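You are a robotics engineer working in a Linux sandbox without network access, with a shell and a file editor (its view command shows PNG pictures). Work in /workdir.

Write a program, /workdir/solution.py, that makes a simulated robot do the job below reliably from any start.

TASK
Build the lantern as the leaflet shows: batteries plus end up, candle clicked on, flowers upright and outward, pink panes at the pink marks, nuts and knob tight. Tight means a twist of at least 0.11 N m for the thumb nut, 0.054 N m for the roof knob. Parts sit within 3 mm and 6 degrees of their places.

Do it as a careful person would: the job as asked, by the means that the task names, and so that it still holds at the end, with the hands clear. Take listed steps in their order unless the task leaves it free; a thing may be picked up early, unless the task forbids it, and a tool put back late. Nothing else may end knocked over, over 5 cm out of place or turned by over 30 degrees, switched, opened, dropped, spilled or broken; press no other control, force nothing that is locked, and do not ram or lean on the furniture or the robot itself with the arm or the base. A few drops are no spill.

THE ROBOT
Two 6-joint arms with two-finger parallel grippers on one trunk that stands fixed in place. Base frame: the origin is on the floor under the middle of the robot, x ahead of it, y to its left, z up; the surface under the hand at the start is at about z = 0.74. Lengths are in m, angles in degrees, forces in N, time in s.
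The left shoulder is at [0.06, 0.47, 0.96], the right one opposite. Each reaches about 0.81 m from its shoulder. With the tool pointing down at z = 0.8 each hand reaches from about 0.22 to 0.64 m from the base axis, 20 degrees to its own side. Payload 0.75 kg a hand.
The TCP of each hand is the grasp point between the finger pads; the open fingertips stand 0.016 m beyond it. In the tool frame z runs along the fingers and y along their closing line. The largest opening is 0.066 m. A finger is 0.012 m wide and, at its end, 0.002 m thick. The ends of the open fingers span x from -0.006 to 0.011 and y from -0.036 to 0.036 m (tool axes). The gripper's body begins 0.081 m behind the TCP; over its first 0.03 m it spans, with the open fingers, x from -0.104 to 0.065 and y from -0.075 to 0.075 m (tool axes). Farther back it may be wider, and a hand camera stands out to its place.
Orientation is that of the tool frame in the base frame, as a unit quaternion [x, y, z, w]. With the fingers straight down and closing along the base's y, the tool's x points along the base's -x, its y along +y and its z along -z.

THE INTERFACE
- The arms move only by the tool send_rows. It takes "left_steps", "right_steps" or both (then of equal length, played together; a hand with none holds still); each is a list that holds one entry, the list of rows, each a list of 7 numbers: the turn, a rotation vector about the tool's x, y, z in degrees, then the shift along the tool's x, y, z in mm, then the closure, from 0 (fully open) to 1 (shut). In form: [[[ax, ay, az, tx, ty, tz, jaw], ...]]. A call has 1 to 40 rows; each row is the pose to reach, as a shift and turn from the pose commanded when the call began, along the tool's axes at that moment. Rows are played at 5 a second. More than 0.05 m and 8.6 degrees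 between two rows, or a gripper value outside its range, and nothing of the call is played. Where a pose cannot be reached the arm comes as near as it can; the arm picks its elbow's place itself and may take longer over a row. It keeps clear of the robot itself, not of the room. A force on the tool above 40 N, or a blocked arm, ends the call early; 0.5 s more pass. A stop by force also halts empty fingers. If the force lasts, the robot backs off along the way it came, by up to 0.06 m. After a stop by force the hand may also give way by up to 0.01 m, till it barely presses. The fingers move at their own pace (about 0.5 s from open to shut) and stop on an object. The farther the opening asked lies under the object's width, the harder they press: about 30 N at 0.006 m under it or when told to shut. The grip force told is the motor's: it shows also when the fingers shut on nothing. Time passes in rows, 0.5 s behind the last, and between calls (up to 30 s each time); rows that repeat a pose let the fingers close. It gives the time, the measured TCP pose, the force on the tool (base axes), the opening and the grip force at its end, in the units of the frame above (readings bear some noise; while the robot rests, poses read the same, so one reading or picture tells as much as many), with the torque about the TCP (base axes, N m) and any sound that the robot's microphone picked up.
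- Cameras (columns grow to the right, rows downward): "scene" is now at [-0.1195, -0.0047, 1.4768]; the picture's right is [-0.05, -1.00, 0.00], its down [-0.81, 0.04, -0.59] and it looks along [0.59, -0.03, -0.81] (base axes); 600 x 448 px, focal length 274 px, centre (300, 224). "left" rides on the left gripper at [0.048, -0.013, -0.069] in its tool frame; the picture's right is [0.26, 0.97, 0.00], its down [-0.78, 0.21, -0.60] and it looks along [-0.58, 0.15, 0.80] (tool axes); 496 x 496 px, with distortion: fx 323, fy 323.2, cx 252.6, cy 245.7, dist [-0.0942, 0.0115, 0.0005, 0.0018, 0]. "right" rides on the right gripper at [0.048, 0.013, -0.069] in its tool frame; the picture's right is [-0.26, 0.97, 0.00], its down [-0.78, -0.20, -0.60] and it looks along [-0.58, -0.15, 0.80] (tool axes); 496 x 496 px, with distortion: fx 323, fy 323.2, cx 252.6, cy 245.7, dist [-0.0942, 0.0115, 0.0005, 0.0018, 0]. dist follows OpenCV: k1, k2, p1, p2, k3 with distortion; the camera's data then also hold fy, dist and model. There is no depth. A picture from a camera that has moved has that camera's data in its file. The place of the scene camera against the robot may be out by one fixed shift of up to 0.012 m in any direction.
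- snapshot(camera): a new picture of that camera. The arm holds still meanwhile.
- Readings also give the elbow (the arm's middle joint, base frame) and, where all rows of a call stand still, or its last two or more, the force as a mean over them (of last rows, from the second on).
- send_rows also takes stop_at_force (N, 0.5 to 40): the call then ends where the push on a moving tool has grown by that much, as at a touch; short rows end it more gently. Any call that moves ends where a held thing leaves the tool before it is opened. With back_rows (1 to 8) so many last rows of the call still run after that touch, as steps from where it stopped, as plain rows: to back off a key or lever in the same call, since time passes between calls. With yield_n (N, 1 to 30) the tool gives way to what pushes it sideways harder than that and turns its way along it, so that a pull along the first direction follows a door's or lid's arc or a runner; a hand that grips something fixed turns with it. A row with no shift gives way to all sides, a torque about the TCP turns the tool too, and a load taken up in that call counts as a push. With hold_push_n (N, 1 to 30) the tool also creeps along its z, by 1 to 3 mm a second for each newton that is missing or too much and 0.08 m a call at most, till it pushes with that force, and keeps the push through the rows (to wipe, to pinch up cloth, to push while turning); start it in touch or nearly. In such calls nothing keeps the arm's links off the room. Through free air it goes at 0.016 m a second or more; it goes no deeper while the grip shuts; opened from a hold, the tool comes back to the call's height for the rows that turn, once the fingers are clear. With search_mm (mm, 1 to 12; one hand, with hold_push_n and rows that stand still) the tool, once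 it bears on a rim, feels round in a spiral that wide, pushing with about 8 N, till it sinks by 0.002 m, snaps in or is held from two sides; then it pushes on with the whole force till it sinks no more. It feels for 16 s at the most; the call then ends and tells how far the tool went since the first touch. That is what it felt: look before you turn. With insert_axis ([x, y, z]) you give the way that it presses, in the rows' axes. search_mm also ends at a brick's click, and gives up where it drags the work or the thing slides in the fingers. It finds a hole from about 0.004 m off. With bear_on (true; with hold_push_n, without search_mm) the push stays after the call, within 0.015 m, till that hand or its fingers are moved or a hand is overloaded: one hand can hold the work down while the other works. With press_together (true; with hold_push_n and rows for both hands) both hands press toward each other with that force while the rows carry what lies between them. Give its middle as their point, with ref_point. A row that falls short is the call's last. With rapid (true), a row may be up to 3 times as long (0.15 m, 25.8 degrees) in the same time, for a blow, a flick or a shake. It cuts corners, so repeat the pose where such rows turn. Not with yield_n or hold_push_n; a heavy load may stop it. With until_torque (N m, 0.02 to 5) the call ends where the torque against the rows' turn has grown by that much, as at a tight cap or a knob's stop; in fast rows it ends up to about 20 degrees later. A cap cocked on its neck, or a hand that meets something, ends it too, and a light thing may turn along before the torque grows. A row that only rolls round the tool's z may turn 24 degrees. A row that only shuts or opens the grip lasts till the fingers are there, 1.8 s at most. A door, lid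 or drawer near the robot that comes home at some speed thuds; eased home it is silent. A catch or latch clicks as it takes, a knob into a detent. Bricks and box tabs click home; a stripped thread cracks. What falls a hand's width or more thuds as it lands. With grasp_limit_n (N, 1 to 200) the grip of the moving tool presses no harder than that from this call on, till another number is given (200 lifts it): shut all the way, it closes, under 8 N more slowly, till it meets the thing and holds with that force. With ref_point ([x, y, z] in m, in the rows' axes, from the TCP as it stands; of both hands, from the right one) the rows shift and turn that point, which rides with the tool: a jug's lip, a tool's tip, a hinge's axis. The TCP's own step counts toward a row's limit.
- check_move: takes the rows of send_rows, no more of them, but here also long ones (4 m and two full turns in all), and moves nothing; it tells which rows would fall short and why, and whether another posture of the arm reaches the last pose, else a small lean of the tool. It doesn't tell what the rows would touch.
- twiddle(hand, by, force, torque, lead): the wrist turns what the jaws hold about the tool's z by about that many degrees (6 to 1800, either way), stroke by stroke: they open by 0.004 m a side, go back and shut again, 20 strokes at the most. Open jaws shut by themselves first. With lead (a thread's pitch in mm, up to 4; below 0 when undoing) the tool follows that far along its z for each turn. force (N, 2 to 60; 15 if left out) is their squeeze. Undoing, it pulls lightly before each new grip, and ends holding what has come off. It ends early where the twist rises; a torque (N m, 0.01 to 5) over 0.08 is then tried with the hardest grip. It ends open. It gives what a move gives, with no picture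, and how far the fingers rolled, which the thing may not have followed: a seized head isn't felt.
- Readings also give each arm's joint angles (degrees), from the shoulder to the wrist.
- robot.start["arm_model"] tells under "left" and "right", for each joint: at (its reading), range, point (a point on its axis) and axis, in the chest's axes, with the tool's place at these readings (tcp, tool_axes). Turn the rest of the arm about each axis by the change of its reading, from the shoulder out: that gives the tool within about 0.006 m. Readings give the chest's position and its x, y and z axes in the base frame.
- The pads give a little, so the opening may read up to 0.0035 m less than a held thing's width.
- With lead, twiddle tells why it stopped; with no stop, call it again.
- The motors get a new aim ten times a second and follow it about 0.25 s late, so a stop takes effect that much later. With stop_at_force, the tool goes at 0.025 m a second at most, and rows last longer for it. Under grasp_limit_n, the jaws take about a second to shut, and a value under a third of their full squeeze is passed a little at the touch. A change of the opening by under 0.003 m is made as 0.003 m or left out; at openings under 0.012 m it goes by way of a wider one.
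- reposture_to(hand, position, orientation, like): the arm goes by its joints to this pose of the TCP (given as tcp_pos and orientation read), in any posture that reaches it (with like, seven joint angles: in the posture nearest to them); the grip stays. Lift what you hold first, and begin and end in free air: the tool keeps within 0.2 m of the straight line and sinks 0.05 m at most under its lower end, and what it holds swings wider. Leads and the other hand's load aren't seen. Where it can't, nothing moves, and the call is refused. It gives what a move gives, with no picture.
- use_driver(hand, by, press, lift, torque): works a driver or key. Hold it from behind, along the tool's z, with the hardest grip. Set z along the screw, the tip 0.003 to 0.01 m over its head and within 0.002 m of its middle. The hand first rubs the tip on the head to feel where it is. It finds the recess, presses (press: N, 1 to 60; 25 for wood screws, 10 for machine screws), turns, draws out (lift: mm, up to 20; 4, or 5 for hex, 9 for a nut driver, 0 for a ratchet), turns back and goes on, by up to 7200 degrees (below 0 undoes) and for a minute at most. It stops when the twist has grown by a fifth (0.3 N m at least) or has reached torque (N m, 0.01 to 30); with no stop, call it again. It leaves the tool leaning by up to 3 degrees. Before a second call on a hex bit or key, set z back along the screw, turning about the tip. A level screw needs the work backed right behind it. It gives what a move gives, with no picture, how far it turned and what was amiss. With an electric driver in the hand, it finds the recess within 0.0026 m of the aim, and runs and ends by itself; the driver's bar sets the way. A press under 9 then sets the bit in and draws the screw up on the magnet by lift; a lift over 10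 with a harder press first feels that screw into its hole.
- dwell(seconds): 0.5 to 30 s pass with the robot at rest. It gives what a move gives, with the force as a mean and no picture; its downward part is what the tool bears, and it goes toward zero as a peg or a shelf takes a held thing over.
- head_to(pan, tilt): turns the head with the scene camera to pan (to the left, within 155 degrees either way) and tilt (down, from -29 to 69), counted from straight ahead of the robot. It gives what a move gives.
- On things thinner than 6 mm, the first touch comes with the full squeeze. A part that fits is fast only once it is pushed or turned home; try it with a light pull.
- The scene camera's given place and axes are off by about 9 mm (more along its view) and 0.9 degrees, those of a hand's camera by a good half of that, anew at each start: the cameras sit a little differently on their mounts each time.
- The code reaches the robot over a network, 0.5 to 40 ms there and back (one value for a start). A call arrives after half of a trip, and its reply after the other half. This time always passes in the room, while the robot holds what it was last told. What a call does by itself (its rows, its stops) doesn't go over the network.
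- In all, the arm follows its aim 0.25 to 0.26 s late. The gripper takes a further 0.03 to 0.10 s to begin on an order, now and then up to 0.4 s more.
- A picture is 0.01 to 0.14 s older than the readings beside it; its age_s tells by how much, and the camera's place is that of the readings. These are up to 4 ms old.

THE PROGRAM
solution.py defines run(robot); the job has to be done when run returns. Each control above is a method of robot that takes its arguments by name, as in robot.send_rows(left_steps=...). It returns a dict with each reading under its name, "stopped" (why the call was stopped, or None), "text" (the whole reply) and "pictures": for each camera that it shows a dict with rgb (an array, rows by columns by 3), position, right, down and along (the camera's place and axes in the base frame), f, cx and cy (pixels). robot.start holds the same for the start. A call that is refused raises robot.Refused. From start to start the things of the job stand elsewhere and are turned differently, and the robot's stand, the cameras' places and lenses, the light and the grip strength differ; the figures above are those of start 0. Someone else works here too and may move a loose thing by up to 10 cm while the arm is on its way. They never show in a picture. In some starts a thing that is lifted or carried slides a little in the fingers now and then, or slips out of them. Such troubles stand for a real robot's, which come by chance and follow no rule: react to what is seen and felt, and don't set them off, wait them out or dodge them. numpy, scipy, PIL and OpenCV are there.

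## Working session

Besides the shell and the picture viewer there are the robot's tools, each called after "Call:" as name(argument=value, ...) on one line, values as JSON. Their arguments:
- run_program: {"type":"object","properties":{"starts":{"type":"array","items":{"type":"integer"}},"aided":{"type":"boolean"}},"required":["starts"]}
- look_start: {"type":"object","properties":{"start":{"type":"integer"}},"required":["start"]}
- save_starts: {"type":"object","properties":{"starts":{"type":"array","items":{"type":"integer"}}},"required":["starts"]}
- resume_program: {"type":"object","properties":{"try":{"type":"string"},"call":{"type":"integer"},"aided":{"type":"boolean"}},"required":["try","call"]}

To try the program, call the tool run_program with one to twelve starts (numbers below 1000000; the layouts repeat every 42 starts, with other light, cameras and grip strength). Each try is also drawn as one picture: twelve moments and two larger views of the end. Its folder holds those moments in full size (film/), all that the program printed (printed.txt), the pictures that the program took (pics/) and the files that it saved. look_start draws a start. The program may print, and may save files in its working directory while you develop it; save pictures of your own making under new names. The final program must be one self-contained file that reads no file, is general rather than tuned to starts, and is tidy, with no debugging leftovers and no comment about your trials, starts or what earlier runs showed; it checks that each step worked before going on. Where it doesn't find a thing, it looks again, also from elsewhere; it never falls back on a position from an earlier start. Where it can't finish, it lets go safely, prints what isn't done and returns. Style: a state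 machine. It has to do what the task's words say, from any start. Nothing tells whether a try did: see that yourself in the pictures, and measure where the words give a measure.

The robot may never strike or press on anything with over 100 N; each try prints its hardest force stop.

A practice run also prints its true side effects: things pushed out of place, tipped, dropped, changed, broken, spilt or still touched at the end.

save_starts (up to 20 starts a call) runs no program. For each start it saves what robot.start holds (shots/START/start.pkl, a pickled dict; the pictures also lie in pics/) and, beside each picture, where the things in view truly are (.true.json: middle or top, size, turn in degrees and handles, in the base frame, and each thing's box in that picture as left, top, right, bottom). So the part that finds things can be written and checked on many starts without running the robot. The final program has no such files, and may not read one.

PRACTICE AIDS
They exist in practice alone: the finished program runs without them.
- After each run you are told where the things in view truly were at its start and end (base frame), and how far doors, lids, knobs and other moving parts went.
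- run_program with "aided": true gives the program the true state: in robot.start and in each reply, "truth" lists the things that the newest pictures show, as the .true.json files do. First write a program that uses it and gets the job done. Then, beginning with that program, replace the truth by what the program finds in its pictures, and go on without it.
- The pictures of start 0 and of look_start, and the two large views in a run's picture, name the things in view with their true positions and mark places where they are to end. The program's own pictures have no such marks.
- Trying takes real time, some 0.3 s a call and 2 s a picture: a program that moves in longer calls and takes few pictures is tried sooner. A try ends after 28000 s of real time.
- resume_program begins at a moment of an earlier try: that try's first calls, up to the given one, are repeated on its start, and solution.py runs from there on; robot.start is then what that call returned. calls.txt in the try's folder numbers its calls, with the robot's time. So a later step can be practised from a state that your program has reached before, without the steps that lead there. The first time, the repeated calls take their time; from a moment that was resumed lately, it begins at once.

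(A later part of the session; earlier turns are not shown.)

```bash
cd /workdir; cat src/s50_arm.py src/s55_cell.py src/s57_eyes.py
```

```text
from s30_vision import *


# ---------------------------------------------------------------- moving an arm

STIFFNESS = np.array([80, 225, 240, 30, 80, 9]) * 1000.0


class Trouble(Exception):
    """A step did not go as planned."""


def travel(a, b):
    """How far the hand's farthest corner moves between tool poses."""
    corners = np.array([[0, 0, 60.0], [-100, 0, -90], [0, 75, -90], [0, -75, -90]])
    return length(apply(a, corners) - apply(b, corners)).max(-1)


def subdivide(corners, step):
    """Postures along the straight joint path through the corners, about step mm apart."""
    path = [corners[0]]
    for a, b in zip(corners, corners[1:]):
        T = forward(np.linspace(a, b, 5))[0]
        path += list(np.linspace(a, b, int(travel(T[:-1], T[1:]).sum() / step) + 2)[1:])


class Arm:
    """One arm: its readings, its calibration, and commands that allow for sag and friction."""

    def __init__(self, robot, hand, kit):
        self.robot, self.hand = robot, hand
        self.cal = Calibration(hand, kit)
        self.held, self.grip, self.width = None, None, 0.0
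        self.jaw = 0.0
        self.bias, self.side = np.zeros(6), np.zeros(6)
        self.friction = np.array([0.1, 0.75, 0.2, 0.1, 0.1, 0.1]) * DEG
        self.heard = ""
        self.read(robot.start)
        self.aim = self.q.copy()
        self.command = forward(self.q)[0]

    def read(self, reply):
        self.reply = reply
        p, quaternion = (reply[f"{self.hand}_{key}"] for key in ("tcp_pos", "orientation"))
        self.reading = pose(1000 * np.array(p) - SHOULDER[self.hand], Rotation.from_quat(quaternion).as_matrix())
        self.q = backward(self.reading)
        self.gap = 1000 * reply[f"{self.hand}_finger_gap"]
        self.heard += "".join(line for line in reply.get("text", "").splitlines() if line.startswith("heard"))

    @property
    def tool(self):
        return self.cal.tool(self.q)

    @property
    def shape(self):
        return gripper_shape(self.hand, self.gap)

    def sag(self, q):
        wrist = length(forward(q)[1][3, :2])
        return np.array([0, 0.0022 * wrist, 0.5, 0, 0, 0]) * DEG + self.bias

    def send(self, commands, jaw=None, **options):
        """Plays poses (in the shoulder's frame, as read) as rows; returns why it stopped, or None."""
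        jaws = np.broadcast_to(self.jaw if jaw is None else jaw, len(commands))
        rows, last = [], self.command
        for T, closure in zip(commands, jaws):
            x = offset(T, last)
            n = int(max(length(x[:3]) / 48, length(x[3:]) / (8.3 * DEG))) + 1
            rows += [(nudged(last, x * k / n), closure) for k in range(1, n + 1)]
            last = T
        for first in range(0, len(rows), 40):
            moves = [(inverse(self.command) @ T, closure) for T, closure in rows[first:first + 40]]
            steps = [[float(v) for v in (*rot_log(D[:3, :3]) / DEG, *D[:3, 3], closure)] for D, closure in moves]
            self.read(self.robot.send_rows(**{f"{self.hand}_steps": [steps]}, **options))
            self.command, self.jaw = rows[first:first + 40][-1]
            if self.reply["stopped"]:
                self.resume()
                return self.reply["stopped"]
        return None

    def resume(self):
        """After the robot has set its own aim, takes the present posture as the one commanded."""
        self.aim, self.side = self.q.copy(), np.zeros(6)
        self.command = forward(self.q - self.sag(self.q))[0]

    def play(self, postures, jaw=None, rest=1, strain=0.0, **options):
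        """Goes through postures, one per row, leading each moving joint by its friction and by a strain."""
        commands = []
        for q in postures:
            step = q - self.aim
            self.side = np.where(np.abs(step) > 0.04 * DEG, np.sign(step), self.side)
            self.aim = q
            commands.append(forward(q - self.sag(q) + self.side * self.friction + strain)[0])
        return self.send(commands + commands[-1:] * rest, jaw, **options)

    def strain(self, point, force):
        """How far the joints give when the hand pushes down at a point with a force."""
        return -force * self.cal.by_joints(self.aim, point)[2] / STIFFNESS

    def adapt(self, before):
        """Learns sag and friction from where a slow move through free air came to rest."""
        miss = np.clip(self.q - self.aim, -DEG, DEG) * ((self.aim - before) * self.side > 0.5 * DEG)
        self.bias += 0.2 * miss
        self.friction = np.clip(self.friction - 0.15 * miss * self.side, 0, 1.2 * DEG)

    def sweep(self, corners, speed=40.0, jaw=None):
        """A move through free air along a joint path, easing in and out."""
        path = subdivide([self.aim, *corners], 4.0)
        T = forward(path)[0]
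        turns = length(Rotation.from_matrix(T[1:, :3, :3] @ np.swapaxes(T[:-1, :3, :3], 1, 2)).as_rotvec())
        way = np.r_[0, np.cumsum(np.maximum(length(np.diff(T[:, :3, 3], axis=0)), turns / DEG * 5.5) + 1e-6)]
        n = int(way[-1] / speed) + 3
        pace = np.minimum(np.minimum(np.arange(1, n + 1), np.arange(n, 0, -1)), 3) + 0.0
        marks = np.cumsum(pace) / pace.sum() * way[-1]
        return self.play(np.stack([np.interp(marks, way, path[:, j]) for j in range(6)], 1), jaw)

    def line(self, goal, step, start=None):
        """Postures that take the tool straight to the goal."""
        start = self.cal.tool(self.aim) if start is None else start
        x = offset(goal, start)
        n = int(travel(goal, start) / step) + 1
        postures = self.cal.joints(np.array([nudged(start, x * k / n) for k in range(1, n + 1)]))
        if joint_room(postures).min() < -7 * DEG:
            raise Trouble("the arm does not reach")
        return postures

    def glide(self, goal, step=8.0, free=False, **options):
        """A straight move, step mm a row."""
        before = self.aim
        stopped = self.play(self.line(goal, step), **options)
        if free and not stopped:
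            self.adapt(before)
        return stopped

    def miss(self, goal, point):
        return apply(self.tool, point) - apply(goal, point)

    def settle(self, goal, point, tolerance=1.0, height=2.0, tries=4):
        """Corrects the aim in free air until a point of the tool is read to be where the goal has it.

        Returns the correction, which is best kept for the next few millimetres.
        """
        correction = np.zeros(3)
        for _ in range(tries):
            miss = self.miss(goal, point)
            miss *= np.r_[[length(miss[:2]) > tolerance] * 2, abs(miss[2]) > height]
            if not miss.any():
                break
            correction -= 0.7 * miss
            if self.glide(shifted(goal, correction), 4.0, rest=0):
                raise Trouble(f"the {self.hand} arm was stopped")
        return correction

    def relax(self):
        """Stops pushing on whatever the hand touches."""
        pushing = self.command
        self.resume()
        command, self.command = self.command, pushing
        self.send([command])

    def open_to(self, gap):
        jaw = float(np.clip(1 - gap / WIDEST, 0, 1))
        if abs(jaw - self.jaw) > 0.03:
            self.send([self.command] * 2, jaw)

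    def shut(self, force=200):
        self.send([self.command] * 3, 1.0, grasp_limit_n=force)

    def repose(self, q):
        """Commands a posture outright, which also makes the commanded pose known again."""
        self.aim, self.side = q, np.zeros(6)
        self.command = forward(q - self.sag(q))[0]
        self.read(self.robot.reposture_to(hand=self.hand, position=list((self.command[:3, 3] + SHOULDER[self.hand]) / 1000),
                                          orientation=list(Rotation.from_matrix(self.command[:3, :3]).as_quat())))
from s50_arm import *


# ---------------------------------------------------------------- the work cell: room to move, and looking

class Cell:
    """Both arms and all that is known to be around them."""

    def __init__(self, robot, kit):
        self.robot, self.kit = robot, kit
        self.arms = [Arm(robot, hand, kit) for hand in HANDS]
        surroundings = Shape()
        surroundings.solid(apply(inverse(kit), cuboid((-200, 175), (-700, 700), (700, 845))), 40)
        surroundings.solid([(x, y, z) for x, z in ((215, TABLE), (270, 270), (400, TABLE)) for y in (-200, 200)], 20)
        self.racks, self.ground = (racks_shape(), np.eye(4)), (ground_shape(), np.eye(4))
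        self.fixed = [self.racks, self.ground, (surroundings, np.eye(4))]
        self.base = Part(BASE, np.eye(4))
        self.parts, self.reserved = [self.base], []
        self.random = np.random.default_rng(0)

    def other(self, arm):
        return self.arms[arm is self.arms[0]]

    def holder(self, part):
        return next((arm for arm in self.arms if arm.held is part), None)

    def things(self, without=()):
        """All that stands still."""
        held = [arm.held for arm in self.arms]
        return self.fixed + [(p.shape, p.pose) for p in self.parts if p.pose is not None and p not in held and p not in without]

    def burden(self, arm, without=()):
        """A forearm, its gripper and what that holds, as things."""
        load = [(arm.held.shape, arm.tool @ arm.grip)] if arm.held and arm.held not in without else []
        return [(FOREARM_SHAPE, arm.cal.forearm(arm.q)), (arm.shape, arm.tool)] + load

    def room(self, arm, q, enough=25.0):
        """The clearance of the arm, with what it holds, in each of the postures."""
        other = self.other(arm)
        things, T = self.things() + self.burden(other) + self.reserved, arm.cal.tool(q)
        gap = np.minimum(clearance(arm.shape, T, things, enough), clearance(FOREARM_SHAPE, arm.cal.forearm(q), things, enough))
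        if arm.held:
            gap = np.minimum(gap, clearance(arm.held.shape, T @ arm.grip, things, enough))
        return np.minimum(gap, self.elbow_room(arm, q, other.q))

    def elbow_room(self, arm, q, other_q):
        """The clearance between the two arms' links."""
        blend = np.array([[np.interp(t, range(4), row) for row in np.eye(4)] for t in np.r_[0.5, 0.75, np.linspace(1, 3, 9)]])
        mine, theirs = (blend @ a.cal.skeleton(np.atleast_2d(joints)) for a, joints in ((arm, q), (self.other(arm), other_q)))
        return length(mine[:, :, None] - theirs[:, None]).min((1, 2)) - 85

    def route(self, arm, goal, margin=20.0):
        """The corners of a joint path to the goal that keeps clear of everything, or None."""
        start = arm.aim
        ends = self.room(arm, np.array([start, goal]), margin)

        def clear(corners):
            path = subdivide([start, *corners], 10.0)
            T = arm.cal.tool(path)
            need = np.minimum.reduce([ends[0] - 1 + 0.2 * travel(T, T[0]), ends[1] - 1 + 0.2 * travel(T, T[-1]), 0 * T[:, 0, 0] + margin])
            return all((self.room(arm, path[k::3], margin) >= need[k::3]).all() for k in range(min(3, len(path))))

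        def escapes(q):
            T = arm.cal.tool(q)
            moves = [h * UP - d * T[:3, 2] for h, d in ((40, 0), (0, 50), (90, 0), (60, 50), (140, 40))]
            firsts = [[]] + [[v] for v in arm.cal.joints(shifted(T, np.array(moves))) if joint_room(v) > -5 * DEG]
            return firsts + [way + [(way or [q])[-1] - (0, a * DEG, 0, 0, 0, 0)] for way in firsts[:3] for a in (10, 22, 40)]

        options = [a + b[::-1] + [goal] for a in escapes(start) for b in escapes(goal)]
        options.sort(key=lambda c: np.abs(np.diff([start, *c], axis=0) * (2, 2, 1.5, 0.6, 0.6, 0.4)).max(1).sum() + 0.1 * len(c))
        for _ in range(60):
            via = (start + goal) / 2 + self.random.normal((0, -20, 0, 0, 0, 0), (15, 15, 20, 30, 25, 40)) * DEG
            ways = escapes(start), escapes(goal)
            first, last = (way[self.random.integers(len(way))] for way in ways)
            options.append(first + [np.clip(via, JOINT_LOW, JOINT_HIGH)] + last[::-1] + [goal])
        return next((corners for corners in options if clear(corners)), None)

    def go(self, arm, goal):
        """Moves an arm to a posture round all that is in the way."""
        corners = self.route(arm, goal)
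        if corners is None and not self.other(arm).held and not self.parked(self.other(arm)):
            self.park(self.other(arm))
            corners = self.route(arm, goal)
        corners = corners or self.route(arm, goal, 9.0)
        if corners is None:
            raise Trouble(f"no free way for the {arm.hand} arm")
        stopped = arm.sweep(corners, 28.0 if arm.held else 40.0)
        if stopped:
            raise Trouble(f"the {arm.hand} arm was stopped: {stopped}")

    def rest_posture(self, arm):
        return np.array([-8 if arm.hand == "left" else 8, -28, 105, 0, 75, 0]) * DEG

    def parked(self, arm):
        return np.abs(arm.aim - self.rest_posture(arm)).max() < 3 * DEG

    def park(self, arm):
        if not self.parked(arm):
            corners = self.route(arm, self.rest_posture(arm)) or self.route(arm, self.rest_posture(arm), 6.0)
            if corners is None or arm.sweep(corners):
                raise Trouble(f"the {arm.hand} arm cannot withdraw")

from s55_cell import *


# ---------------------------------------------------------------- looking with the hands' cameras

class Eyes:
    """Takes pictures, and by them keeps both arms' calibration and the base's place up to date (a Kalman filter)."""

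    def __init__(self, cell):
        self.cell = cell
        self.cov = np.diag(np.r_[Calibration.DOUBT, Calibration.DOUBT, 3, 3, 1.5 * DEG] ** 2)
        self.looks = dict.fromkeys(HANDS, 0)

    def columns(self, arm):
        return slice(0, 18) if arm.hand == "left" else slice(18, 36)

    def disturb(self, shift=2.0):
        """The base lies loose on the mat, and may have been moved."""
        self.cov[36:, 36:] += np.diag([shift, shift, 0.5 * shift * DEG]) ** 2

    def update(self, H, S, found, info):
        """Takes in a fit whose prior S came from the unknowns by H; without info only the estimate moves."""
        gain = self.cov @ H.T @ np.linalg.inv(S)
        x = gain @ found
        if info is not None:
            self.cov = self.cov - gain @ (S - np.linalg.inv(np.linalg.inv(S) + info)) @ gain.T
            self.cov = (self.cov + self.cov.T) / 2
        for arm in self.cell.arms:
            arm.cal.adjust(x[self.columns(arm)])
        centre = self.cell.base.pose[:3, 3]
        move = pose(centre + np.r_[x[36:38], 0], rot_z(x[38])) @ pose(-centre)
        for part in self.cell.parts:
            if part.built:
                part.pose = move @ part.pose

    def see_fingers(self, arm, picture):
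        """The fingers' edges tell where the camera sits on the tool."""
        H = np.zeros((6, 39))
        H[:, self.columns(arm)][:, 12:] = -lever(-arm.cal.mount[:3, 3])
        S = H @ self.cov @ H.T + spread(0.3, 0.02)
        T, info, share, _ = Fit([(picture, arm.cal.mount, [])], [(finger_edges(arm.gap), np.eye(4))]).solve(np.eye(4), S)
        if share > 0.55:
            self.update(H, S, offset(T, np.eye(4)), info)

    def see_landmark(self, arm, picture, on_base, wider=1.0):
        """Fits the base or the racks; returns the share of their edges found, or None if too few are in sight."""
        cell = self.cell
        for rough in (True, False):
            C = arm.cal.camera(arm.q)
            back = inverse(C)
            shape, place = (cell.base.shape, cell.base.pose) if on_base else cell.racks
            H = np.zeros((6, 39))
            H[:, self.columns(arm)] = -arm.cal.slopes(arm.q)
            if on_base:
                H[:, 36:] = lever(C[:3, 3] - place[:3, 3])[:, [0, 1, 5]]
            H = turned(back[:3, :3]) @ H
            S = H @ self.cov @ H.T + spread(0.35, 0.09)
            others = [t for t in cell.things() if t[0] is not shape and t is not cell.ground] + [t for a in cell.arms for t in cell.burden(a)]
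            fit = Fit([(picture, np.eye(4), [(s, back @ T) for s, T in others])], [(shape, back @ place)])
            T, info, share, count = fit.solve(np.eye(4), S, 10 if self.looks[arm.hand] < 2 else 3)
            if count < (60 if np.trace(S[:3, :3]) < 100 else 200):
                return None
            if share < 0.5:
                return share
            found = offset(T, np.eye(4))
            rough = rough and length(found[3:]) > DEG
            self.update(H, S, found, None if rough else info)
            if not rough:
                picture.camera = (cell.base.pose if on_base else place) @ inverse(T @ back @ place)
                return share

    def look(self, arm, data=None):
        """Takes a picture with an arm's camera and finds where it was taken from."""
        cell = self.cell
        picture = Picture(data or cell.robot.snapshot(camera=arm.hand)["pictures"][arm.hand])
        if not arm.held and self.looks[arm.hand] < 5:
            self.see_fingers(arm, picture)
        zeros = np.arange(39)[self.columns(arm)][6:12]
        self.cov[zeros, zeros] += (0.008 * DEG) ** 2
        picture.camera = arm.cal.camera(arm.q)
        order = (True, False) if self.looks[arm.hand] < 3 else (False, True)
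        picture.shares = {on_base: self.see_landmark(arm, picture, on_base) for on_base in order}
        self.looks[arm.hand] += (picture.shares[True] or 0) >= 0.5
        picture.hands = [t for a in cell.arms for t in cell.burden(a, cell.parts)]
        return picture

    def viewpoint(self, arm, target, points, distances, elevation, avoid=(), seen_through=()):
        """A free posture from which the camera, aimed at the target, sees most points; not along the lines to avoid."""
        cell = self.cell
        heading, dip, roll, distance = combinations(np.arange(0, 360, 20) * DEG, np.arange(10, 90, 12) * DEG,
                                                    np.arange(0, 360, 30) * DEG, distances)
        R = aimed(heading, np.pi / 2 - dip, roll)
        sight = R[..., 2]
        cameras = pose(target - distance[:, None] * sight, R @ rot_x(-14 * DEG))
        q = arm.cal.joints(cameras @ inverse(arm.cal.mount))
        cost = 2.5 * np.abs(dip - elevation * DEG) + 0.25 * np.abs(q - arm.aim).sum(1) + 0.002 * distance
        for line in avoid:
            cost += 3 * np.abs(sight @ unit(line)) ** 2
        order = np.flatnonzero(joint_room(q) > 3 * DEG)
        order = order[np.argsort(cost[order])]
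        things = cell.things(seen_through) + cell.burden(cell.other(arm), seen_through)
        best, tried = (None, np.inf), 0
        for batch in np.array_split(order, len(order) // 40 + 1):
            for k in batch[cell.room(arm, q[batch], 22.0) >= 22] if len(batch) else ():
                if cost[k] >= best[1] or tried > 120:
                    return best[0]
                eye, Q = cameras[k, :3, 3], apply(inverse(cameras[k]), points)
                hidden = np.abs(Q[:, :2]).max(1) > 0.75 * Q[:, 2]
                for shape, T in things + [(arm.shape, arm.cal.tool(q[k])), (FOREARM_SHAPE, arm.cal.forearm(q[k]))]:
                    hidden |= shape.hides(apply(inverse(T), eye), apply(inverse(T), points - 2 * sight[k]))
                tried += 1
                if cost[k] + 8 * hidden.mean() < best[1]:
                    best = q[k], cost[k] + 8 * hidden.mean()
        return best[0]

    def watch(self, arm, target, points, elevation=30, avoid=(), seen_through=(), distances=(160, 210, 270)):
        """Takes a picture of the points from a good place, or returns None."""
        arm.open_to(WIDEST)
        q = self.viewpoint(arm, np.asarray(target, float), np.asarray(points, float), distances, elevation, avoid, seen_through)
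        if q is None:
            return None
        self.cell.go(arm, q)
        return self.look(arm)

    def base_marks(self):
        return apply(self.cell.base.pose, np.vstack([square(0, 0, DECK + 1, 150, 150), ring(0, 0, DECK + 1, 70, 4)]))

    def measure(self, part, pictures, prior, cov, keep=3):
        """Fits a part's pose to pictures; returns the pose and the share of its edges that were found."""
        others = [thing for thing in self.cell.things([part]) if thing is not self.cell.ground]
        fit = Fit([(p, p.camera, others + p.hands) for p in pictures], [(part.shape, np.eye(4))])
        T, _, share, count = fit.solve(prior, cov, keep)
        return T, share if count >= 25 else 0.0
```

```bash
cd /workdir; cat src/s60_plan.py src/s70_skills.py
```

```text
from s57_eyes import *


# ---------------------------------------------------------------- choosing grips

NEVER = 1e3
HOVER = 12.0


class Stance:
    """How an arm holds a part at one place: the poses, and the way in and out for the open hand."""

    def __init__(self, arm, part_pose, tool, width, opening, way, cost):
        self.arm, self.part_pose, self.tool, self.width = arm, part_pose, tool, width
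        self.opening, self.way, self.cost = opening, way, cost


def reach_cost(q):
    room = joint_room(q)
    return np.where(room > -2 * DEG, 1.5 * np.exp(-np.maximum(room, -2 * DEG) / (8 * DEG)), NEVER)


def gap_cost(gap, least):
    return np.where(gap > least, 3 * np.exp(-np.maximum(gap - least, 0) / 4), NEVER)


class Planner:
    """Finds a chain of grips that brings a part to its place, by hand-overs or set-downs if need be."""

    def __init__(self, cell):
        self.cell = cell

    def stances(self, arm, part, places, tools, widths, rise, play):
        """For each grip the best stance with the part at one of the places, or None.

        The hand must be able to rise by rise with the part, and to come and go opened by play.
        """
        things, itself = self.cell.things([part]), [(part.shape, np.eye(4))]
        best = [None] * len(tools)
        for width in np.unique(widths):
            g, v = combinations(np.flatnonzero(widths == width), range(len(places)))
            T = places[v] @ tools[g]
            heights = np.linspace(0, rise, int(rise / 30) + 2)
            cost = np.max([reach_cost(arm.cal.joints(shifted(T, h * UP))) for h in (0, rise)], 0)
            g, v, T, cost = (a[cost < NEVER] for a in (g, v, T, cost))
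            opening = min(WIDEST, width + play)
            hand, gap = gripper_shape(arm.hand, opening), np.full(len(T), 14.0)
            gap = np.minimum(gap, clearance(FOREARM_SHAPE, arm.cal.forearm(arm.cal.joints(T)), things, 22.0) - 8) if len(T) else gap
            for shape, h in [(hand, 0)] + [(gripper_shape(arm.hand, width), h) for h in heights[1:]]:
                k = np.flatnonzero(gap > 0)
                if len(k):
                    gap[k] = np.minimum(gap[k], clearance(shape, shifted(T[k], h * UP), things, 14.0) + (h > 0))
            g, v, T, cost, gap = (a[gap > 0] for a in (g, v, T, cost, gap))
            if not len(T):
                continue
            upward = unit(UP - T[:, 2, 1:2] * T[:, :3, 1])
            for way in (-T[:, :3, 2], unit(upward - T[:, :3, 2]), upward):
                free = gap
                for d in (12, 25, 45):
                    free = np.minimum(free, clearance(hand, shifted(T, d * way), things, 14.0) + 0.05 * d)
                free = np.where(clearance(hand, inverse(places[v]) @ shifted(T, 45 * way), itself, 8.0) < 2, -1, free)
                total = np.maximum(cost, reach_cost(arm.cal.joints(shifted(T, 45 * way)))) + gap_cost(free, 0.5)
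                for k in np.flatnonzero(total < NEVER):
                    if best[g[k]] is None or total[k] < best[g[k]].cost - 0.05:
                        best[g[k]] = Stance(arm, places[v[k]], T[k], width, opening, way[k], total[k])
        return best

    def ranked(self, part, places, rise, play):
        """(arm, number of the grip, stance) for all grips that serve at one of the places, best first."""
        kind, found = part.kind, []
        for arm in self.cell.arms:
            for g, stance in enumerate(self.stances(arm, part, places, kind.tools, kind.widths, rise, play)):
                if stance:
                    stance.cost += kind.costs[g] / 2
                    found.append((arm, g, stance))
        return sorted(found, key=lambda entry: entry[2].cost)

    def meeting(self, part, giver, held, width, taker, g):
        """Where and how the taker can get grip g on a part that the giver holds by the tool pose held."""
        kind = part.kind
        wanted = kind.variants(np.eye(4)) @ kind.tools[g]
        opening = min(WIDEST, kind.widths[g] + 16)
        mine, theirs = gripper_shape(giver.hand, min(WIDEST, width + 12)), gripper_shape(taker.hand, opening)
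        gap = np.min([clearance(theirs, wanted @ pose((0, 0, -d)), [(mine, held)], 12.0) for d in (0, 20)], 0)
        best = None, NEVER
        for k in np.argsort(-gap, kind="stable")[:6]:
            if gap[k] < 3:
                break
            heading, pitch, roll, x, y = combinations(np.arange(-100, 101, 20) * DEG, np.arange(10, 111, 20) * DEG,
                                                      np.arange(0, 360, 30) * DEG, (400, 470), (-120, 0, 120))
            toward = -1 if giver.hand == "left" else 1
            T = inverse(self.cell.kit) @ pose(np.c_[x, y, 1060 + 0 * x], aimed(toward * 70 * DEG + heading, pitch, roll))
            place = T @ inverse(held)
            q_giver, q_taker = giver.cal.joints(T), taker.cal.joints(place @ wanted[k])
            cost = (gap_cost(gap[k], 3) + reach_cost(q_giver) + reach_cost(q_taker) + 0.5 * (1 - place[:, 2, 2])
                    + reach_cost(taker.cal.joints(place @ wanted[k] @ pose((0, 0, -50))))
                    + reach_cost(giver.cal.joints(T @ pose((0, 0, -50)))))
            for n in np.argsort(cost)[:8]:
                if cost[n] < best[1] and self.cell.elbow_room(giver, q_giver[n], q_taker[n])[0] > 15:
                    things = self.cell.things([part])
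                    if min(clearance(shape, at, things)[0] for shape, at in
                           ((mine, T[n]), (theirs, place[n] @ wanted[k]), (part.shape, place[n]))) > 22:
                        tool = place[n] @ wanted[k]
                        best = (q_giver[n], Stance(taker, place[n], tool, kind.widths[g], opening, -tool[:3, 2], cost[n])), cost[n]
        return best

    def free_spots(self, part):
        """Poses in which the part can stand on the mat with the most room around it."""
        x, y = combinations(np.arange(MAT[0] + 30, MAT[1] - 20, 15), np.arange(MAT[2] + 40, MAT[3] - 30, 15))
        spots = pose(np.c_[x, y, 0 * x])
        things = [thing for thing in self.cell.things([part]) if thing is not self.cell.ground]
        merit = clearance(part.shape, spots, things, 45.0) - 0.04 * np.abs(y + self.cell.kit[1, 3])
        chosen = []
        while len(chosen) < 5 and merit.max() > -5:
            chosen.append(spots[merit.argmax()])
            merit[length(spots[:, :3, 3] - chosen[-1][:3, 3]) < 60] = -9
        return chosen

    def stroke(self, arm, part, seat, tool, width):
        """The widest turn that a hand with this grip can give a round part: (first angle, last angle, cost)."""
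        n, step = 48, 7.5 * DEG
        T = seat @ pose(R=rot_z(np.arange(n) * step)) @ tool
        q = arm.cal.joints(T)
        room = np.minimum(joint_room(q), joint_room(arm.cal.joints(shifted(T, 14 * UP))))
        k = np.flatnonzero(room > 0)
        free = np.zeros(n, bool)
        if len(k):
            things = self.cell.things([part]) + self.cell.burden(self.cell.other(arm))
            free[k] = np.minimum.reduce([clearance(gripper_shape(arm.hand, width + 9), T[k], things, 5.0) + 4,
                                         clearance(FOREARM_SHAPE, arm.cal.forearm(q[k]), things, 9.0) - 3,
                                         self.cell.elbow_room(arm, q[k], self.cell.other(arm).q)]) > 5
        joined = free & np.roll(free, -1) & (np.abs(q - np.roll(q, -1, 0)).max(1) < 25 * DEG)
        runs = [next((m for m in range(24) if not joined[(first + m) % n]), 24) for first in range(n)]
        first = max(range(n), key=lambda i: (runs[i], np.nan_to_num(room[np.arange(i, i + runs[i] + 1) % n]).min()))
        return (first + runs[first]) * step, first * step, 24 / (runs[first] + 0.01)

    def first_step(self, part, goal):
        """The next move of the cheapest chain for a part: (name of the state, what it needs)."""
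        kind = part.kind
        ends = self.ranked(part, goal.places, goal.rise, goal.play)
        holder = self.cell.holder(part)
        if holder:
            held = inverse(holder.grip)
            direct = self.stances(holder, part, goal.places, held[None], np.array([holder.width]), goal.rise, goal.play)[0]
            begins = [(holder, held, holder.width, 0.0, direct, None)]
        else:
            direct = {(arm, g): stance for arm, g, stance in ends}
            begins = [(arm, kind.tools[g], kind.widths[g], stance.cost, direct.get((arm, g)), stance)
                      for arm, g, stance in self.ranked(part, kind.variants(part.pose), 30, 14)]
        best = min([(cost + end.cost, ("place", end), pick) for _, _, _, cost, end, pick in begins if end],
                   key=lambda chain: chain[0], default=(NEVER, None, None))
        for extra, step in ((4, self.by_hand_over), (5, self.by_set_down), (9, self.by_two_hand_overs)):
            if best[0] > extra + 1 and begins and ends:
                chains = [(cost + extra, *rest) for cost, *rest in step(part, begins, ends, best[0] - extra)]
                best = min([best] + chains, key=lambda chain: chain[0])
        if best[1] is None:
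            raise Trouble(f"found no way to bring the {kind.name} to its place")
        self.chain = best
        return best[1] if holder else ("pick", best[2])

    def by_hand_over(self, part, begins, ends, bound):
        pairs = [(begin[3] + end[2].cost, begin, end) for begin in begins for end in ends if begin[0] is not end[0]]
        pairs.sort(key=lambda pair: pair[0] - 0.02 * min(60, length(apply(pair[1][1], PAD) - apply(part.kind.tools[pair[2][1]], PAD)))
                   - angle_between(pair[1][1][:3, 2], part.kind.tools[pair[2][1]][:3, 2]) / 2)
        found = 0
        for cost, (giver, held, width, _, _, pick), (taker, g, _) in pairs[:300]:
            if cost < bound and found < 6:
                meeting, more = self.meeting(part, giver, held, width, taker, g)
                if meeting:
                    found += 1
                    yield cost + more, ("hand_over", meeting), pick

    def by_two_hand_overs(self, part, begins, ends, bound):
        kind = part.kind
        for giver, held, width, cost, _, pick in begins[:3]:
            taker = self.cell.other(giver)
            for g in np.argsort(kind.tools[:, :3, 2] @ held[:3, 2] - 0.01 * length(kind.tools[:, :3, 3] - held[:3, 3]))[:40:4]:
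                meeting, more = self.meeting(part, giver, held, width, taker, g)
                if meeting:
                    onward = self.by_hand_over(part, [(taker, kind.tools[g], kind.widths[g], cost + more, None, None)], ends, bound)
                    for total, _, _ in itertools.islice(onward, 1):
                        yield total, ("hand_over", meeting), pick
                        return

    def by_set_down(self, part, begins, ends, bound):
        kind = part.kind
        if kind in (POST, BATTERY, FRAME, *PANES):
            return
        for spot in self.free_spots(part):
            places, onward, there = kind.variants(spot), NEVER, []
            for arm in self.cell.arms:
                grips = [(g, end) for owner, g, end in ends if owner is arm][:12]
                mine = [begin for begin in begins if begin[0] is arm][:12]
                if grips:
                    index = [g for g, _ in grips]
                    again = self.stances(arm, part, places, kind.tools[index], kind.widths[index], 30, 14)
                    onward = min([onward] + [stance.cost + end.cost for stance, (_, end) in zip(again, grips) if stance])
                if mine:
                    there += zip(mine, self.stances(arm, part, places, *(np.array([begin[n] for begin in mine]) for n in (1, 2)), 30, 10))
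            for begin, stance in there:
                if stance and onward < bound:
                    yield begin[3] + stance.cost + onward, ("set_down", stance), begin[5]


class Goal:
    """Where a part belongs, against a part built in before it.

    It meets the mouth of its seat depth above that pose, and is let go drop above it with the fingers opened by play.
    """

    def __init__(self, kind, parent, relative, depth, drop=0.0, play=8.0):
        self.kind, self.parent, self.relative = kind, parent, relative
        self.depth, self.drop, self.play, self.rise = depth, drop, play, depth - drop + HOVER

    @property
    def pose(self):
        T = self.parent.pose @ self.relative
        return pose(T[:3, 3], turn_onto(T[:3, 2], UP) @ T[:3, :3])

    @property
    def places(self):
        return self.kind.variants(shifted(self.pose, self.drop * UP))
from s60_plan import *


# ---------------------------------------------------------------- handling parts

def note(*words):
    print(*[np.round(w, 2) if isinstance(w, (float, np.ndarray)) else w for w in words])


def show(x):
    return np.r_[x[:3], x[3:] / DEG]


class Skills:
    """Picking, passing on and putting down parts, each checked by the readings and the cameras."""

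    def __init__(self, cell, eyes, planner):
        self.cell, self.eyes, self.planner = cell, eyes, planner

    def approach(self, stance, tool):
        """Brings the open hand from where it waits round the part."""
        arm, near = stance.arm, shifted(tool, 14 * stance.way)
        if arm.glide(near, 6.0, free=True):
            raise Trouble("the hand was stopped on its way to a part")
        tool_aim = shifted(tool, arm.settle(near, PAD, 1.5, 3.0, 2) * 0.5)
        arm.glide(tool_aim, 3.0)
        for _ in range(3):
            miss = arm.miss(tool, PAD)
            if length(miss) < 2:
                break
            tool_aim = shifted(tool_aim, -0.7 * np.clip(miss, -4, 4))
            arm.glide(tool_aim, 3.0, rest=0)
        note("  approach miss", arm.miss(tool, PAD))

    def grasp(self, part, stance, T):
        """Shuts the hand on a part that is at T."""
        arm = stance.arm
        arm.shut()
        note("  gap", arm.gap, "of", stance.width, arm.reply[f"{arm.hand}_grasp_force"])
        if not -5 < arm.gap - stance.width < 3 or arm.gap < 0.3:
            arm.open_to(stance.opening)
            self.withdraw(stance)
            return False
        grip, nominal = inverse(arm.tool) @ T, inverse(stance.tool) @ stance.part_pose
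        pinch = apply(inverse(nominal), PAD)
        R = turn_onto(grip[:3, :3] @ nominal[1, :3], np.array([0, 1.0, 0])) @ grip[:3, :3]
        arm.held, arm.width, arm.grip = part, stance.width, pose(apply(grip, pinch) * (1, 0, 1) - R @ pinch, R)
        return True

    def withdraw(self, stance):
        arm = stance.arm
        arm.glide(shifted(arm.cal.tool(arm.aim), 45 * stance.way), 6.0, free=True)

    def feel(self, arm, pictures=(), loose=1.0):
        """Finds how the held part sits in the fingers, by the hand's own camera and any other pictures."""
        pictures = [self.eyes.look(arm), *[p for p in pictures if p]]
        prior = arm.tool @ arm.grip
        J = lever(prior[:3, 3] - apply(arm.tool, PAD)) @ turned(arm.tool[:3, :3])
        T, share = self.eyes.measure(arm.held, pictures, prior, J @ spread((2 * loose, 0.6, 2 * loose), (1.5, 4 * loose, 1.5)) @ J.T)
        note("  in hand", share, show(np.linalg.solve(J, offset(T, prior))), [{k: v and round(v, 2) for k, v in p.shares.items()} for p in pictures], show(offset(self.cell.base.pose, np.eye(4)))[[0, 1, 5]])
        if share > 0.35:
            arm.grip = inverse(arm.tool) @ T
        return share > 0.35

    def pick(self, part, stance):
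        arm, cell = stance.arm, self.cell
        arm.open_to(stance.opening)
        cell.go(arm, arm.cal.joints(shifted(stance.tool, 45 * stance.way)))
        T, share = self.eyes.measure(part, [self.eyes.look(arm)], stance.part_pose, spread((2, 2, 0.5), (1, 1, 3)))
        note("  before grasp", share, show(offset(T, stance.part_pose)))
        if share < 0.35:
            raise Trouble(f"the {part.kind.name} is not where it was")
        part.pose = T
        self.approach(stance, T @ inverse(stance.part_pose) @ stance.tool)
        if not self.grasp(part, stance, T):
            raise Trouble(f"missed the {part.kind.name}")
        arm.glide(shifted(arm.cal.tool(arm.aim), 32 * UP), 5.0, free=True)
        self.feel(arm)

    def hand_over(self, part, q, stance):
        cell, taker = self.cell, stance.arm
        giver = cell.other(taker)
        cell.park(taker)
        cell.go(giver, q)
        grip = inverse(stance.part_pose) @ stance.tool
        taker.open_to(stance.opening)
        cell.go(taker, taker.cal.joints(giver.tool @ giver.grip @ grip @ pose((0, 0, -50))))
        self.feel(giver, [self.eyes.look(taker)])
        T = giver.tool @ giver.grip
        self.approach(stance, T @ grip)
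        if not self.grasp(part, stance, giver.tool @ giver.grip):
            raise Trouble(f"missed the {part.kind.name}")
        giver.held = None
        giver.open_to(giver.width + 12)
        giver.glide(giver.cal.tool(giver.aim) @ pose((0, 0, -50)), 6.0, free=True)
        self.feel(taker, [self.eyes.look(giver)])

    def place(self, part, goal, stance):
        cell, eyes, arm = self.cell, self.eyes, stance.arm
        other = cell.other(arm)
        variant = inverse(shifted(goal.pose, goal.drop * UP)) @ stance.part_pose

        def above(h, aside=0.0):
            return shifted(goal.pose @ variant, h * UP + aside) @ inverse(arm.grip)

        top = goal.drop + goal.rise
        cell.go(arm, arm.cal.joints(above(top)))
        mouth = goal.pose[:3, 3] + goal.depth * UP
        rim = apply(shifted(goal.pose, goal.depth * UP), np.vstack([goal.kind.foot, goal.kind.foot + 14 * UP]))
        cell.reserved = [(arm.shape, above(h)) for h in np.linspace(goal.drop, top, 4)] + [(arm.shape, shifted(above(goal.drop), 45 * stance.way))]
        try:
            side = eyes.watch(other, mouth - 0.2 * (mouth[2] - 60) * UP, np.vstack([rim, eyes.base_marks()]), 30,
                              [(mouth - arm.cal.camera(arm.q)[:3, 3]) * (1, 1, 0)], [part])
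        finally:
            cell.reserved = []
        sunk = min(3.0, goal.depth / 2, goal.depth - goal.drop)
        for attempt in range(6):
            self.feel(arm, [side])
            foot = arm.grip[:3, 3]
            arm.glide(above(goal.depth + 4), 3.0, free=True)
            aside = arm.settle(above(goal.depth + 4), foot, 0.8, 3.0) * (1, 1, 0)
            note("  hover miss", arm.miss(above(goal.depth), foot), aside)
            for drag in range(3):
                arm.glide(above(goal.depth - 6, aside), 1.0 if drag else 2.0)
                miss = arm.miss(above(goal.depth), foot)
                note("  entered", miss)
                if miss[2] < -sunk:
                    break
                aside = aside - unit(miss * (1, 1, 0)) * (length(miss[:2]) + 1.0)
            eyes.disturb(1.0)
            if miss[2] < -sunk:
                break
            arm.glide(above(goal.depth + 8), 4.0)
            side = side and eyes.look(other)
        else:
            raise Trouble(f"the {part.kind.name} does not go in")
        if goal.drop - 4 < goal.depth - 6:
            arm.glide(above(goal.drop - 4), 5.0)
        note("  down", arm.miss(above(0), foot))
        eyes.disturb()

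    def click(self, arm):
        """Presses the held part straight down, harder and harder, until it is heard to snap home."""
        arm.heard = ""
        point, q = (arm.tool @ arm.grip)[:3, 3], arm.q.copy()
        arm.aim = q
        for force in (8, 14, 20, 25, 30, 35, 40):
            arm.play([q] * 2, strain=arm.strain(point, force))
            note("  press", force, (arm.tool @ arm.grip)[:3, 3] - point, np.array(arm.reply[arm.hand + "_ft_force"]))
            if "snap" in arm.heard:
                break
        self.eyes.disturb(3.0)
        return "snap" in arm.heard

    def release(self, stance):
        arm = stance.arm
        part = arm.held
        arm.relax()
        part.pose, arm.held = arm.tool @ arm.grip, None
        arm.open_to(stance.opening)
        self.withdraw(stance)
```

```bash
cd /workdir; cat solution.py dev/harness.py dev/fits.py dev/config.py dev/plantest.py dev/show.py
```

```text
import sys; sys.path.insert(0, '/workdir/dev')
from harness import *
from config import *
def jobs(cell):
    B=cell.base; one=lambda k:[p for p in cell.parts if p.kind is k][0]
    J=[Goal(HOLDER,B,pose((0,0,POCKET)),6)]+[Goal(BATTERY,one(HOLDER),pose((0,y,9.4)),36.4,24) for y in(-BORE,BORE)]+[Goal(CANDLE,one(HOLDER),pose((0,0,9.3)),50)]
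    J+=[Goal(POST,B,pose((x,y,POCKET)),ROD_TOP-POCKET) for x,y in RODS]
    J+=[Goal(PANES[k%2],B,pose(rot_z(k*np.pi/2)@(-50,0,DECK),rot_z(k*np.pi/2)),114,12) for k in(2,1,3,0)]
    J+=[Goal(FRAME,B,pose((0,0,POCKET+120)),17)]
    return J
def run(robot):
    robot=Proxy(robot,RESUME[1] if RESUME else 0)
    if RESUME: cell,eyes,J,kit=load_state(f'/workdir/runs/{RESUME[0]}/ck{RESUME[1]}.pkl',robot)
    else:
        kit=kit_of(robot.start['truth']); cell=Cell(robot,pose(kit+[4,-5,0])); cell.parts+=[P(t,kit) for t in robot.start['truth']]; eyes=Eyes(cell)
        for a in cell.arms: eyes.look(a,robot.start['pictures'][a.hand])
        for a in cell.arms: a.repose(cell.rest_posture(a))
        for a in cell.arms:
            avoid=[]
            for e in (70,45,35):
                p=eyes.watch(a,(-30,0,30.),eyes.base_marks(),e,avoid,distances=(260,300)); avoid.append((0,0,30)-p.camera[:3,3]); note('cal',a.hand,p.shares)
            cell.park(a)
        J=jobs(cell)
    m=Eyes.measure
    def measure(self,part,pictures,*a):
        T,s=m(self,part,pictures,*a); dump_fit(pictures,T,part,f'{s:.2f}'); return T,s
    Eyes.measure=measure
    pl=Planner(cell); sk=Skills(cell,eyes,pl)
    try:
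      while J:
        save_state(f'ck{robot.n}.pkl',(cell,eyes,J,kit))
        goal=J.pop(0); kind=goal.kind
        part=min([p for p in cell.parts if p.kind is kind and not p.built],key=lambda p:p.pose[0,3])
        while not part.built:
            state,x=pl.first_step(part,goal); note(kind.name,state,'call',robot.n,'fit',COUNT[0],pl.chain[0])
            if state=='pick': sk.pick(part,x)
            elif state=='hand_over': sk.hand_over(part,*x)
            else:
                sk.place(part,goal,x)
                if kind is CANDLE: sk.click(x.arm)
                sk.release(x); part.built=True; part.pose=goal.pose
                pics=[eyes.look(a) for a in cell.arms[::1 if x.arm.hand=='right' else -1]]
                part.pose,s=eyes.measure(part,pics,goal.pose,spread((1,1,3),1.5)); note('  seated',s,show(offset(part.pose,goal.pose)),'base',show(offset(cell.base.pose,np.eye(4)))[[0,1,5]])
                note('  truth',[(np.array(t['centre'])*1e3-kit,t['tilt']) for t in robot.truth if KINDS.get(t['name']) is kind and length(np.array(t['centre'])*1e3-kit-part.middle)<15])
      save_state(f'ck{robot.n}.pkl',(cell,eyes,J,kit))
    finally: pickle.dump(robot.log,open('log.pkl','wb'))
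import sys; sys.path.insert(0,'/workdir/src')
from s70_skills import *
import pickle,time
np.set_printoptions(precision=2,suppress=True,linewidth=200)
KINDS={'battery holder':HOLDER,'battery':BATTERY,'corner post':POST,'pink flower pane':PANES[0],'blue flower pane':PANES[1],'top frame':FRAME,'lantern roof':ROOF,'candle':CANDLE,'thumb nut':NUT,'roof knob':KNOB}
def kit_of(truth):
    fr=[t for t in truth if t['name']=='top frame'][0]['centre']; return np.array([fr[0]*1e3+90,fr[1]*1e3-300,751.])
def true_pose(t,kit):
    R=rot_z(t['yaw']*DEG+np.pi/2)
    if t['tilt']>60: R=R@rot_y(np.pi/2)
    return pose(np.array(t['centre'])*1e3-kit-R[:,2]*t['size'][2]*500,R)
def P(t,kit): return Part(KINDS[t['name']],true_pose(t,kit))
from show import sheet,gam
def overlay(p,C,group,hide=(),s=2,col=(255,0,0),im=None,g=0.65,rad=12):
    if im is None: im=cv2.resize(gam(p.rgb,g),None,fx=s,fy=s,interpolation=cv2.INTER_CUBIC)
    for shape,T in group:
        Pts,D=Fit([(p,C,list(hide))],[(shape,np.eye(4))]).visible(T,3000)[0]
        for u in p.project(apply(inverse(C)@T,Pts)): cv2.circle(im,tuple(np.int32((u*s+(s-1)/2)*16)),rad,col,-1,16,4)
    return im
import json
def shot(n):
    st=pickle.load(open(f'/workdir/shots/{n}/start.pkl','rb')); T={}
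    for c in('scene','left','right'):
        for t in json.load(open(f'/workdir/shots/{n}/pics/000_{c}.true.json'))['things']: T[t['name'],tuple(t['centre'])]=t
    return st,list(T.values())
class Rb: pass
class Proxy:
    """Counts and logs the calls."""
    def __init__(s,robot,n=0): s.r,s.n,s.start,s.Refused,s.truth,s.log=robot,n,robot.start,robot.Refused,{},[]
    def __getattr__(s,name):
        f=getattr(s.r,name)
        def g(**k):
            r=f(**k); s.n+=1
            if r.get('truth'): s.truth=r['truth']
            if name!='snapshot':
                s.log.append((s.n,name,{a:b for a,b in r.items() if a not in('pictures','truth','text')},k))
                if r.get('stopped'): print('   !! call',s.n,'stopped:',r['stopped'])
                for l in r['text'].split('\n'):
                    if 'sound' in l.lower() or 'heard' in l.lower(): print('   !! call',s.n,l)
            return r
        return g
class Keep(pickle.Pickler):
    def persistent_id(s,o):
        if isinstance(o,Proxy): return 'robot'
        for n,k in KINDS.items():
            if o is k: return 'k'+n
            if o is k.shape: return 's'+n
def save_state(name,obj):
    with open(name,'wb') as f: Keep(f).dump(obj)
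def load_state(name,robot):
    class U(pickle.Unpickler):
        def persistent_load(s,i): return robot if i=='robot' else KINDS[i[1:]] if i[0]=='k' else KINDS[i[1:]].shape
    return U(open(name,'rb')).load()
COUNT=[0]
def dump_fit(pictures,T,part,tag):
    """Saves crops of the pictures with the fitted outline."""
    ims=[]
    for p in pictures:
        Q=apply(inverse(p.camera),apply(T,part.kind.middle)); uv=p.project(Q); r=min(260,max(35,length(part.shape.skin-part.kind.middle).max()*1.3)*p.focal[0]/max(Q[2],20)); px=400; s=px/(2*r)
        uv=np.clip(uv,min(r,248),max(496-r,248))
        M=np.array([[s,0,px/2-s*uv[0]],[0,s,px/2-s*uv[1]]]); im=cv2.warpAffine(gam(p.rgb,.6),M,(px,px),flags=cv2.INTER_CUBIC)
        Pts,D=Fit([(p,p.camera,p.hands)],[(part.shape,np.eye(4))]).visible(T,500)[0]
        for u in p.project(apply(inverse(p.camera)@T,Pts)): cv2.circle(im,tuple(np.int32((M@[*u,1])*16)),12,(255,0,0),-1,16,4)
        cv2.putText(im,f'{COUNT[0]} {tag}',(4,16),0,.5,(0,255,0),1); ims.append(im)
    cv2.imwrite(f'fit{COUNT[0]:03d}.jpg',np.hstack(ims)[...,::-1]); COUNT[0]+=1
import sys,cv2,glob,numpy as np
from show import sheet
run=sorted(glob.glob('/workdir/runs/'+sys.argv[1]+'*'))[-1]; ims=[]
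for n in sys.argv[2:]:
    im=cv2.imread(f'{run}/fit{int(n):03d}.jpg')[...,::-1]; ims+=[im[:,k:k+400] for k in range(0,im.shape[1],400)]
sheet(ims,cols=3 if len(ims)<10 and len(ims)!=4 else 4 if len(ims)!=4 else 2,s=1 if len(ims)<10 else .8)
RESUME=None
from harness import *
def desc(s): 
    z=s.tool[:3,2]; return f"{s.arm.hand[0]} h{np.arctan2(z[1],z[0])/DEG:.0f} p{np.arccos(-z[2])/DEG:.0f} c{s.cost:.1f}"
for n in map(int,sys.argv[1:]):
    r=Rb(); r.start,truth=shot(n); kit=kit_of(truth); cell=Cell(r,kit); cell.parts=[P(t,kit) for t in truth]; pl=Planner(cell)
    for a in cell.arms: a.q=a.aim=cell.rest_posture(a)
    z=DECK-6
    jobs=[(HOLDER,pose((0,0,z)),6)]+[(BATTERY,pose((0,y,z+10)),36) for y in(-BORE,BORE)]+[(CANDLE,pose((0,0,z+9)),52)]
    jobs+=[(POST,pose((x,y,z)),ROD_TOP-z) for x,y in RODS[::-1]]
    jobs+=[(PANES[k%2],pose(rot_z(k*np.pi/2)@(-50,0,DECK),rot_z(k*np.pi/2)),114) for k in(2,1,3,0)]
    jobs+=[(FRAME,pose((0,0,z+120)),17)]+[(NUT,pose((x,y,ROD_TOP-3)),3) for x,y in RODS]+[(ROOF,pose((0,0,z+120.4)),6)]
    print('start',n,kit)
    for kind,T,depth in jobs:
        ps=[p for p in cell.parts if p.kind is kind and not p.built]
        if not ps: continue
        p=min(ps,key=lambda p:p.pose[0,3]); t=time.time()
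        try:
            pl.first_step(p,Goal(kind,T,depth)); c,(how,x),pick=pl.chain
            print(f'  {kind.name:14s} {T[:2,3]} from {p.pose[:2,3].round()} {c:.1f} pick {desc(pick)} | {how} {desc(x if how!="hand_over" else x[1])}  {time.time()-t:.1f}s')
        except Trouble as e: print('  FAIL',kind.name,T[:2,3],p.pose[:3,3],len(pl.ranked(p,kind.variants(p.pose),30,14)),len(pl.ranked(p,kind.variants(T),depth+12,8)),f'{time.time()-t:.1f}s')
        p.pose=T; p.built=True
import pickle, cv2, numpy as np, sys
def sheet(ims, path='/workdir/v/a.png', cols=3, s=1.0, labels=None):
    ims = [cv2.resize(np.ascontiguousarray(i), None, fx=s, fy=s, interpolation=cv2.INTER_CUBIC) for i in ims]
    H = max(i.shape[0] for i in ims); W = max(i.shape[1] for i in ims)
    out = np.zeros((H * ((len(ims) + cols - 1) // cols), W * min(cols, len(ims)), 3), np.uint8)
    for k, i in enumerate(ims):
        if labels is not None: cv2.putText(i, str(labels[k]), (4, 18), 0, 0.6, (0, 255, 0), 2)
        out[k // cols * H:k // cols * H + i.shape[0], k % cols * W:k % cols * W + i.shape[1]] = i
    cv2.imwrite(path, out[..., ::-1])
def gam(i, g=0.7): return (255 * (i / 255.) ** g).astype(np.uint8)
```

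View /workdir/start0/pics/000_scene.png

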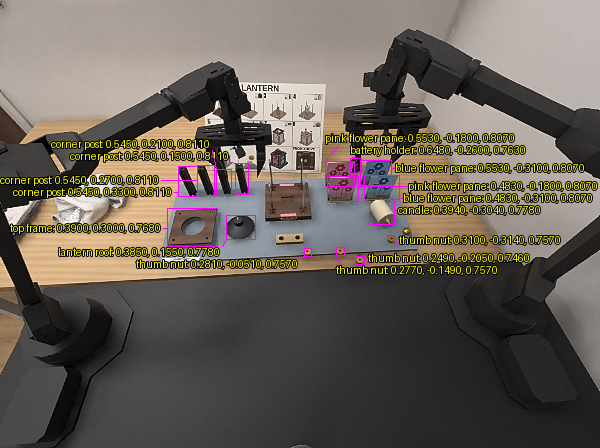

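```bash
cd /workdir; ls runs; ls runs/016_start4 | head -80; tail -30 runs/016_start4/printed.txt; ls v pics | head -40
```

```text
003_start4
005_start4
006_start4
007_start4
008_start0
008_start4
008_start9
009_start0
009_start13
009_start4
009_start9
010_start4
011_start4
012_start13
013_start4
014_start4
015_start4
016_start4
calls.txt
ck109.pkl
ck16.pkl
ck39.pkl
ck60.pkl
ck84.pkl
film
film.png
fit000.jpg
fit001.jpg
fit002.jpg
fit003.jpg
fit004.jpg
fit005.jpg
fit006.jpg
fit007.jpg
fit008.jpg
fit009.jpg
fit010.jpg
fit011.jpg
fit012.jpg
fit013.jpg
fit014.jpg
fit015.jpg
fit016.jpg
fit017.jpg
log.pkl
pics
printed.txt
solution.py
  entered [-1.49  0.55 -6.97]
  down [-0.33  1.17  0.31]
  press 8 [ 0.27 -0.43 -0.22] [ 0.7 -0.2 11.9]
   !! call 104 heard: snap
  press 14 [ 0.32 -1.33 -1.17] [ 1.5  1.9 17.3]
  seated 0.52 [ 0.67  0.68 -0.38  0.25 -0.34  0.  ] base [-0.51 -0.55 -0.1 ]
  truth [(array([-1.,  0., 68.]), 0)]
corner post pick call 109 fit 16 0.61
  before grasp 0.91 [ 0.13 -0.26 -0.74  0.02  0.01  0.23]
  approach miss [ 0.39 -0.41 -1.5 ]
  gap 21.1 of 22.0 33.0
  in hand 0.64 [-0.32  0.24  0.23 -0.29 -0.13  0.29] [{False: None, True: None}] [-0.51 -0.53 -0.14]
corner post place call 120 fit 18 0.44
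Traceback (most recent call last):
  File "solution.py", line 39, in run
    sk.place(part,goal,x)
    ~~~~~~~~^^^^^^^^^^^^^
  File "/workdir/src/s70_skills.py", line 112, in place
    side = eyes.watch(other, mouth - 0.2 * (mouth[2] - 60) * UP, np.vstack([rim, eyes.base_marks()]), 30,
  File "/workdir/src/s57_eyes.py", line 122, in watch
    self.cell.go(arm, q)
    ~~~~~~~~~~~~^^^^^^^^
  File "/workdir/src/s55_cell.py", line 86, in go
    raise Trouble(f"no free way for the {arm.hand} arm")
s50_arm.Trouble: no free way for the right arm
pics:

v:
a.png
b.png
c.png
```

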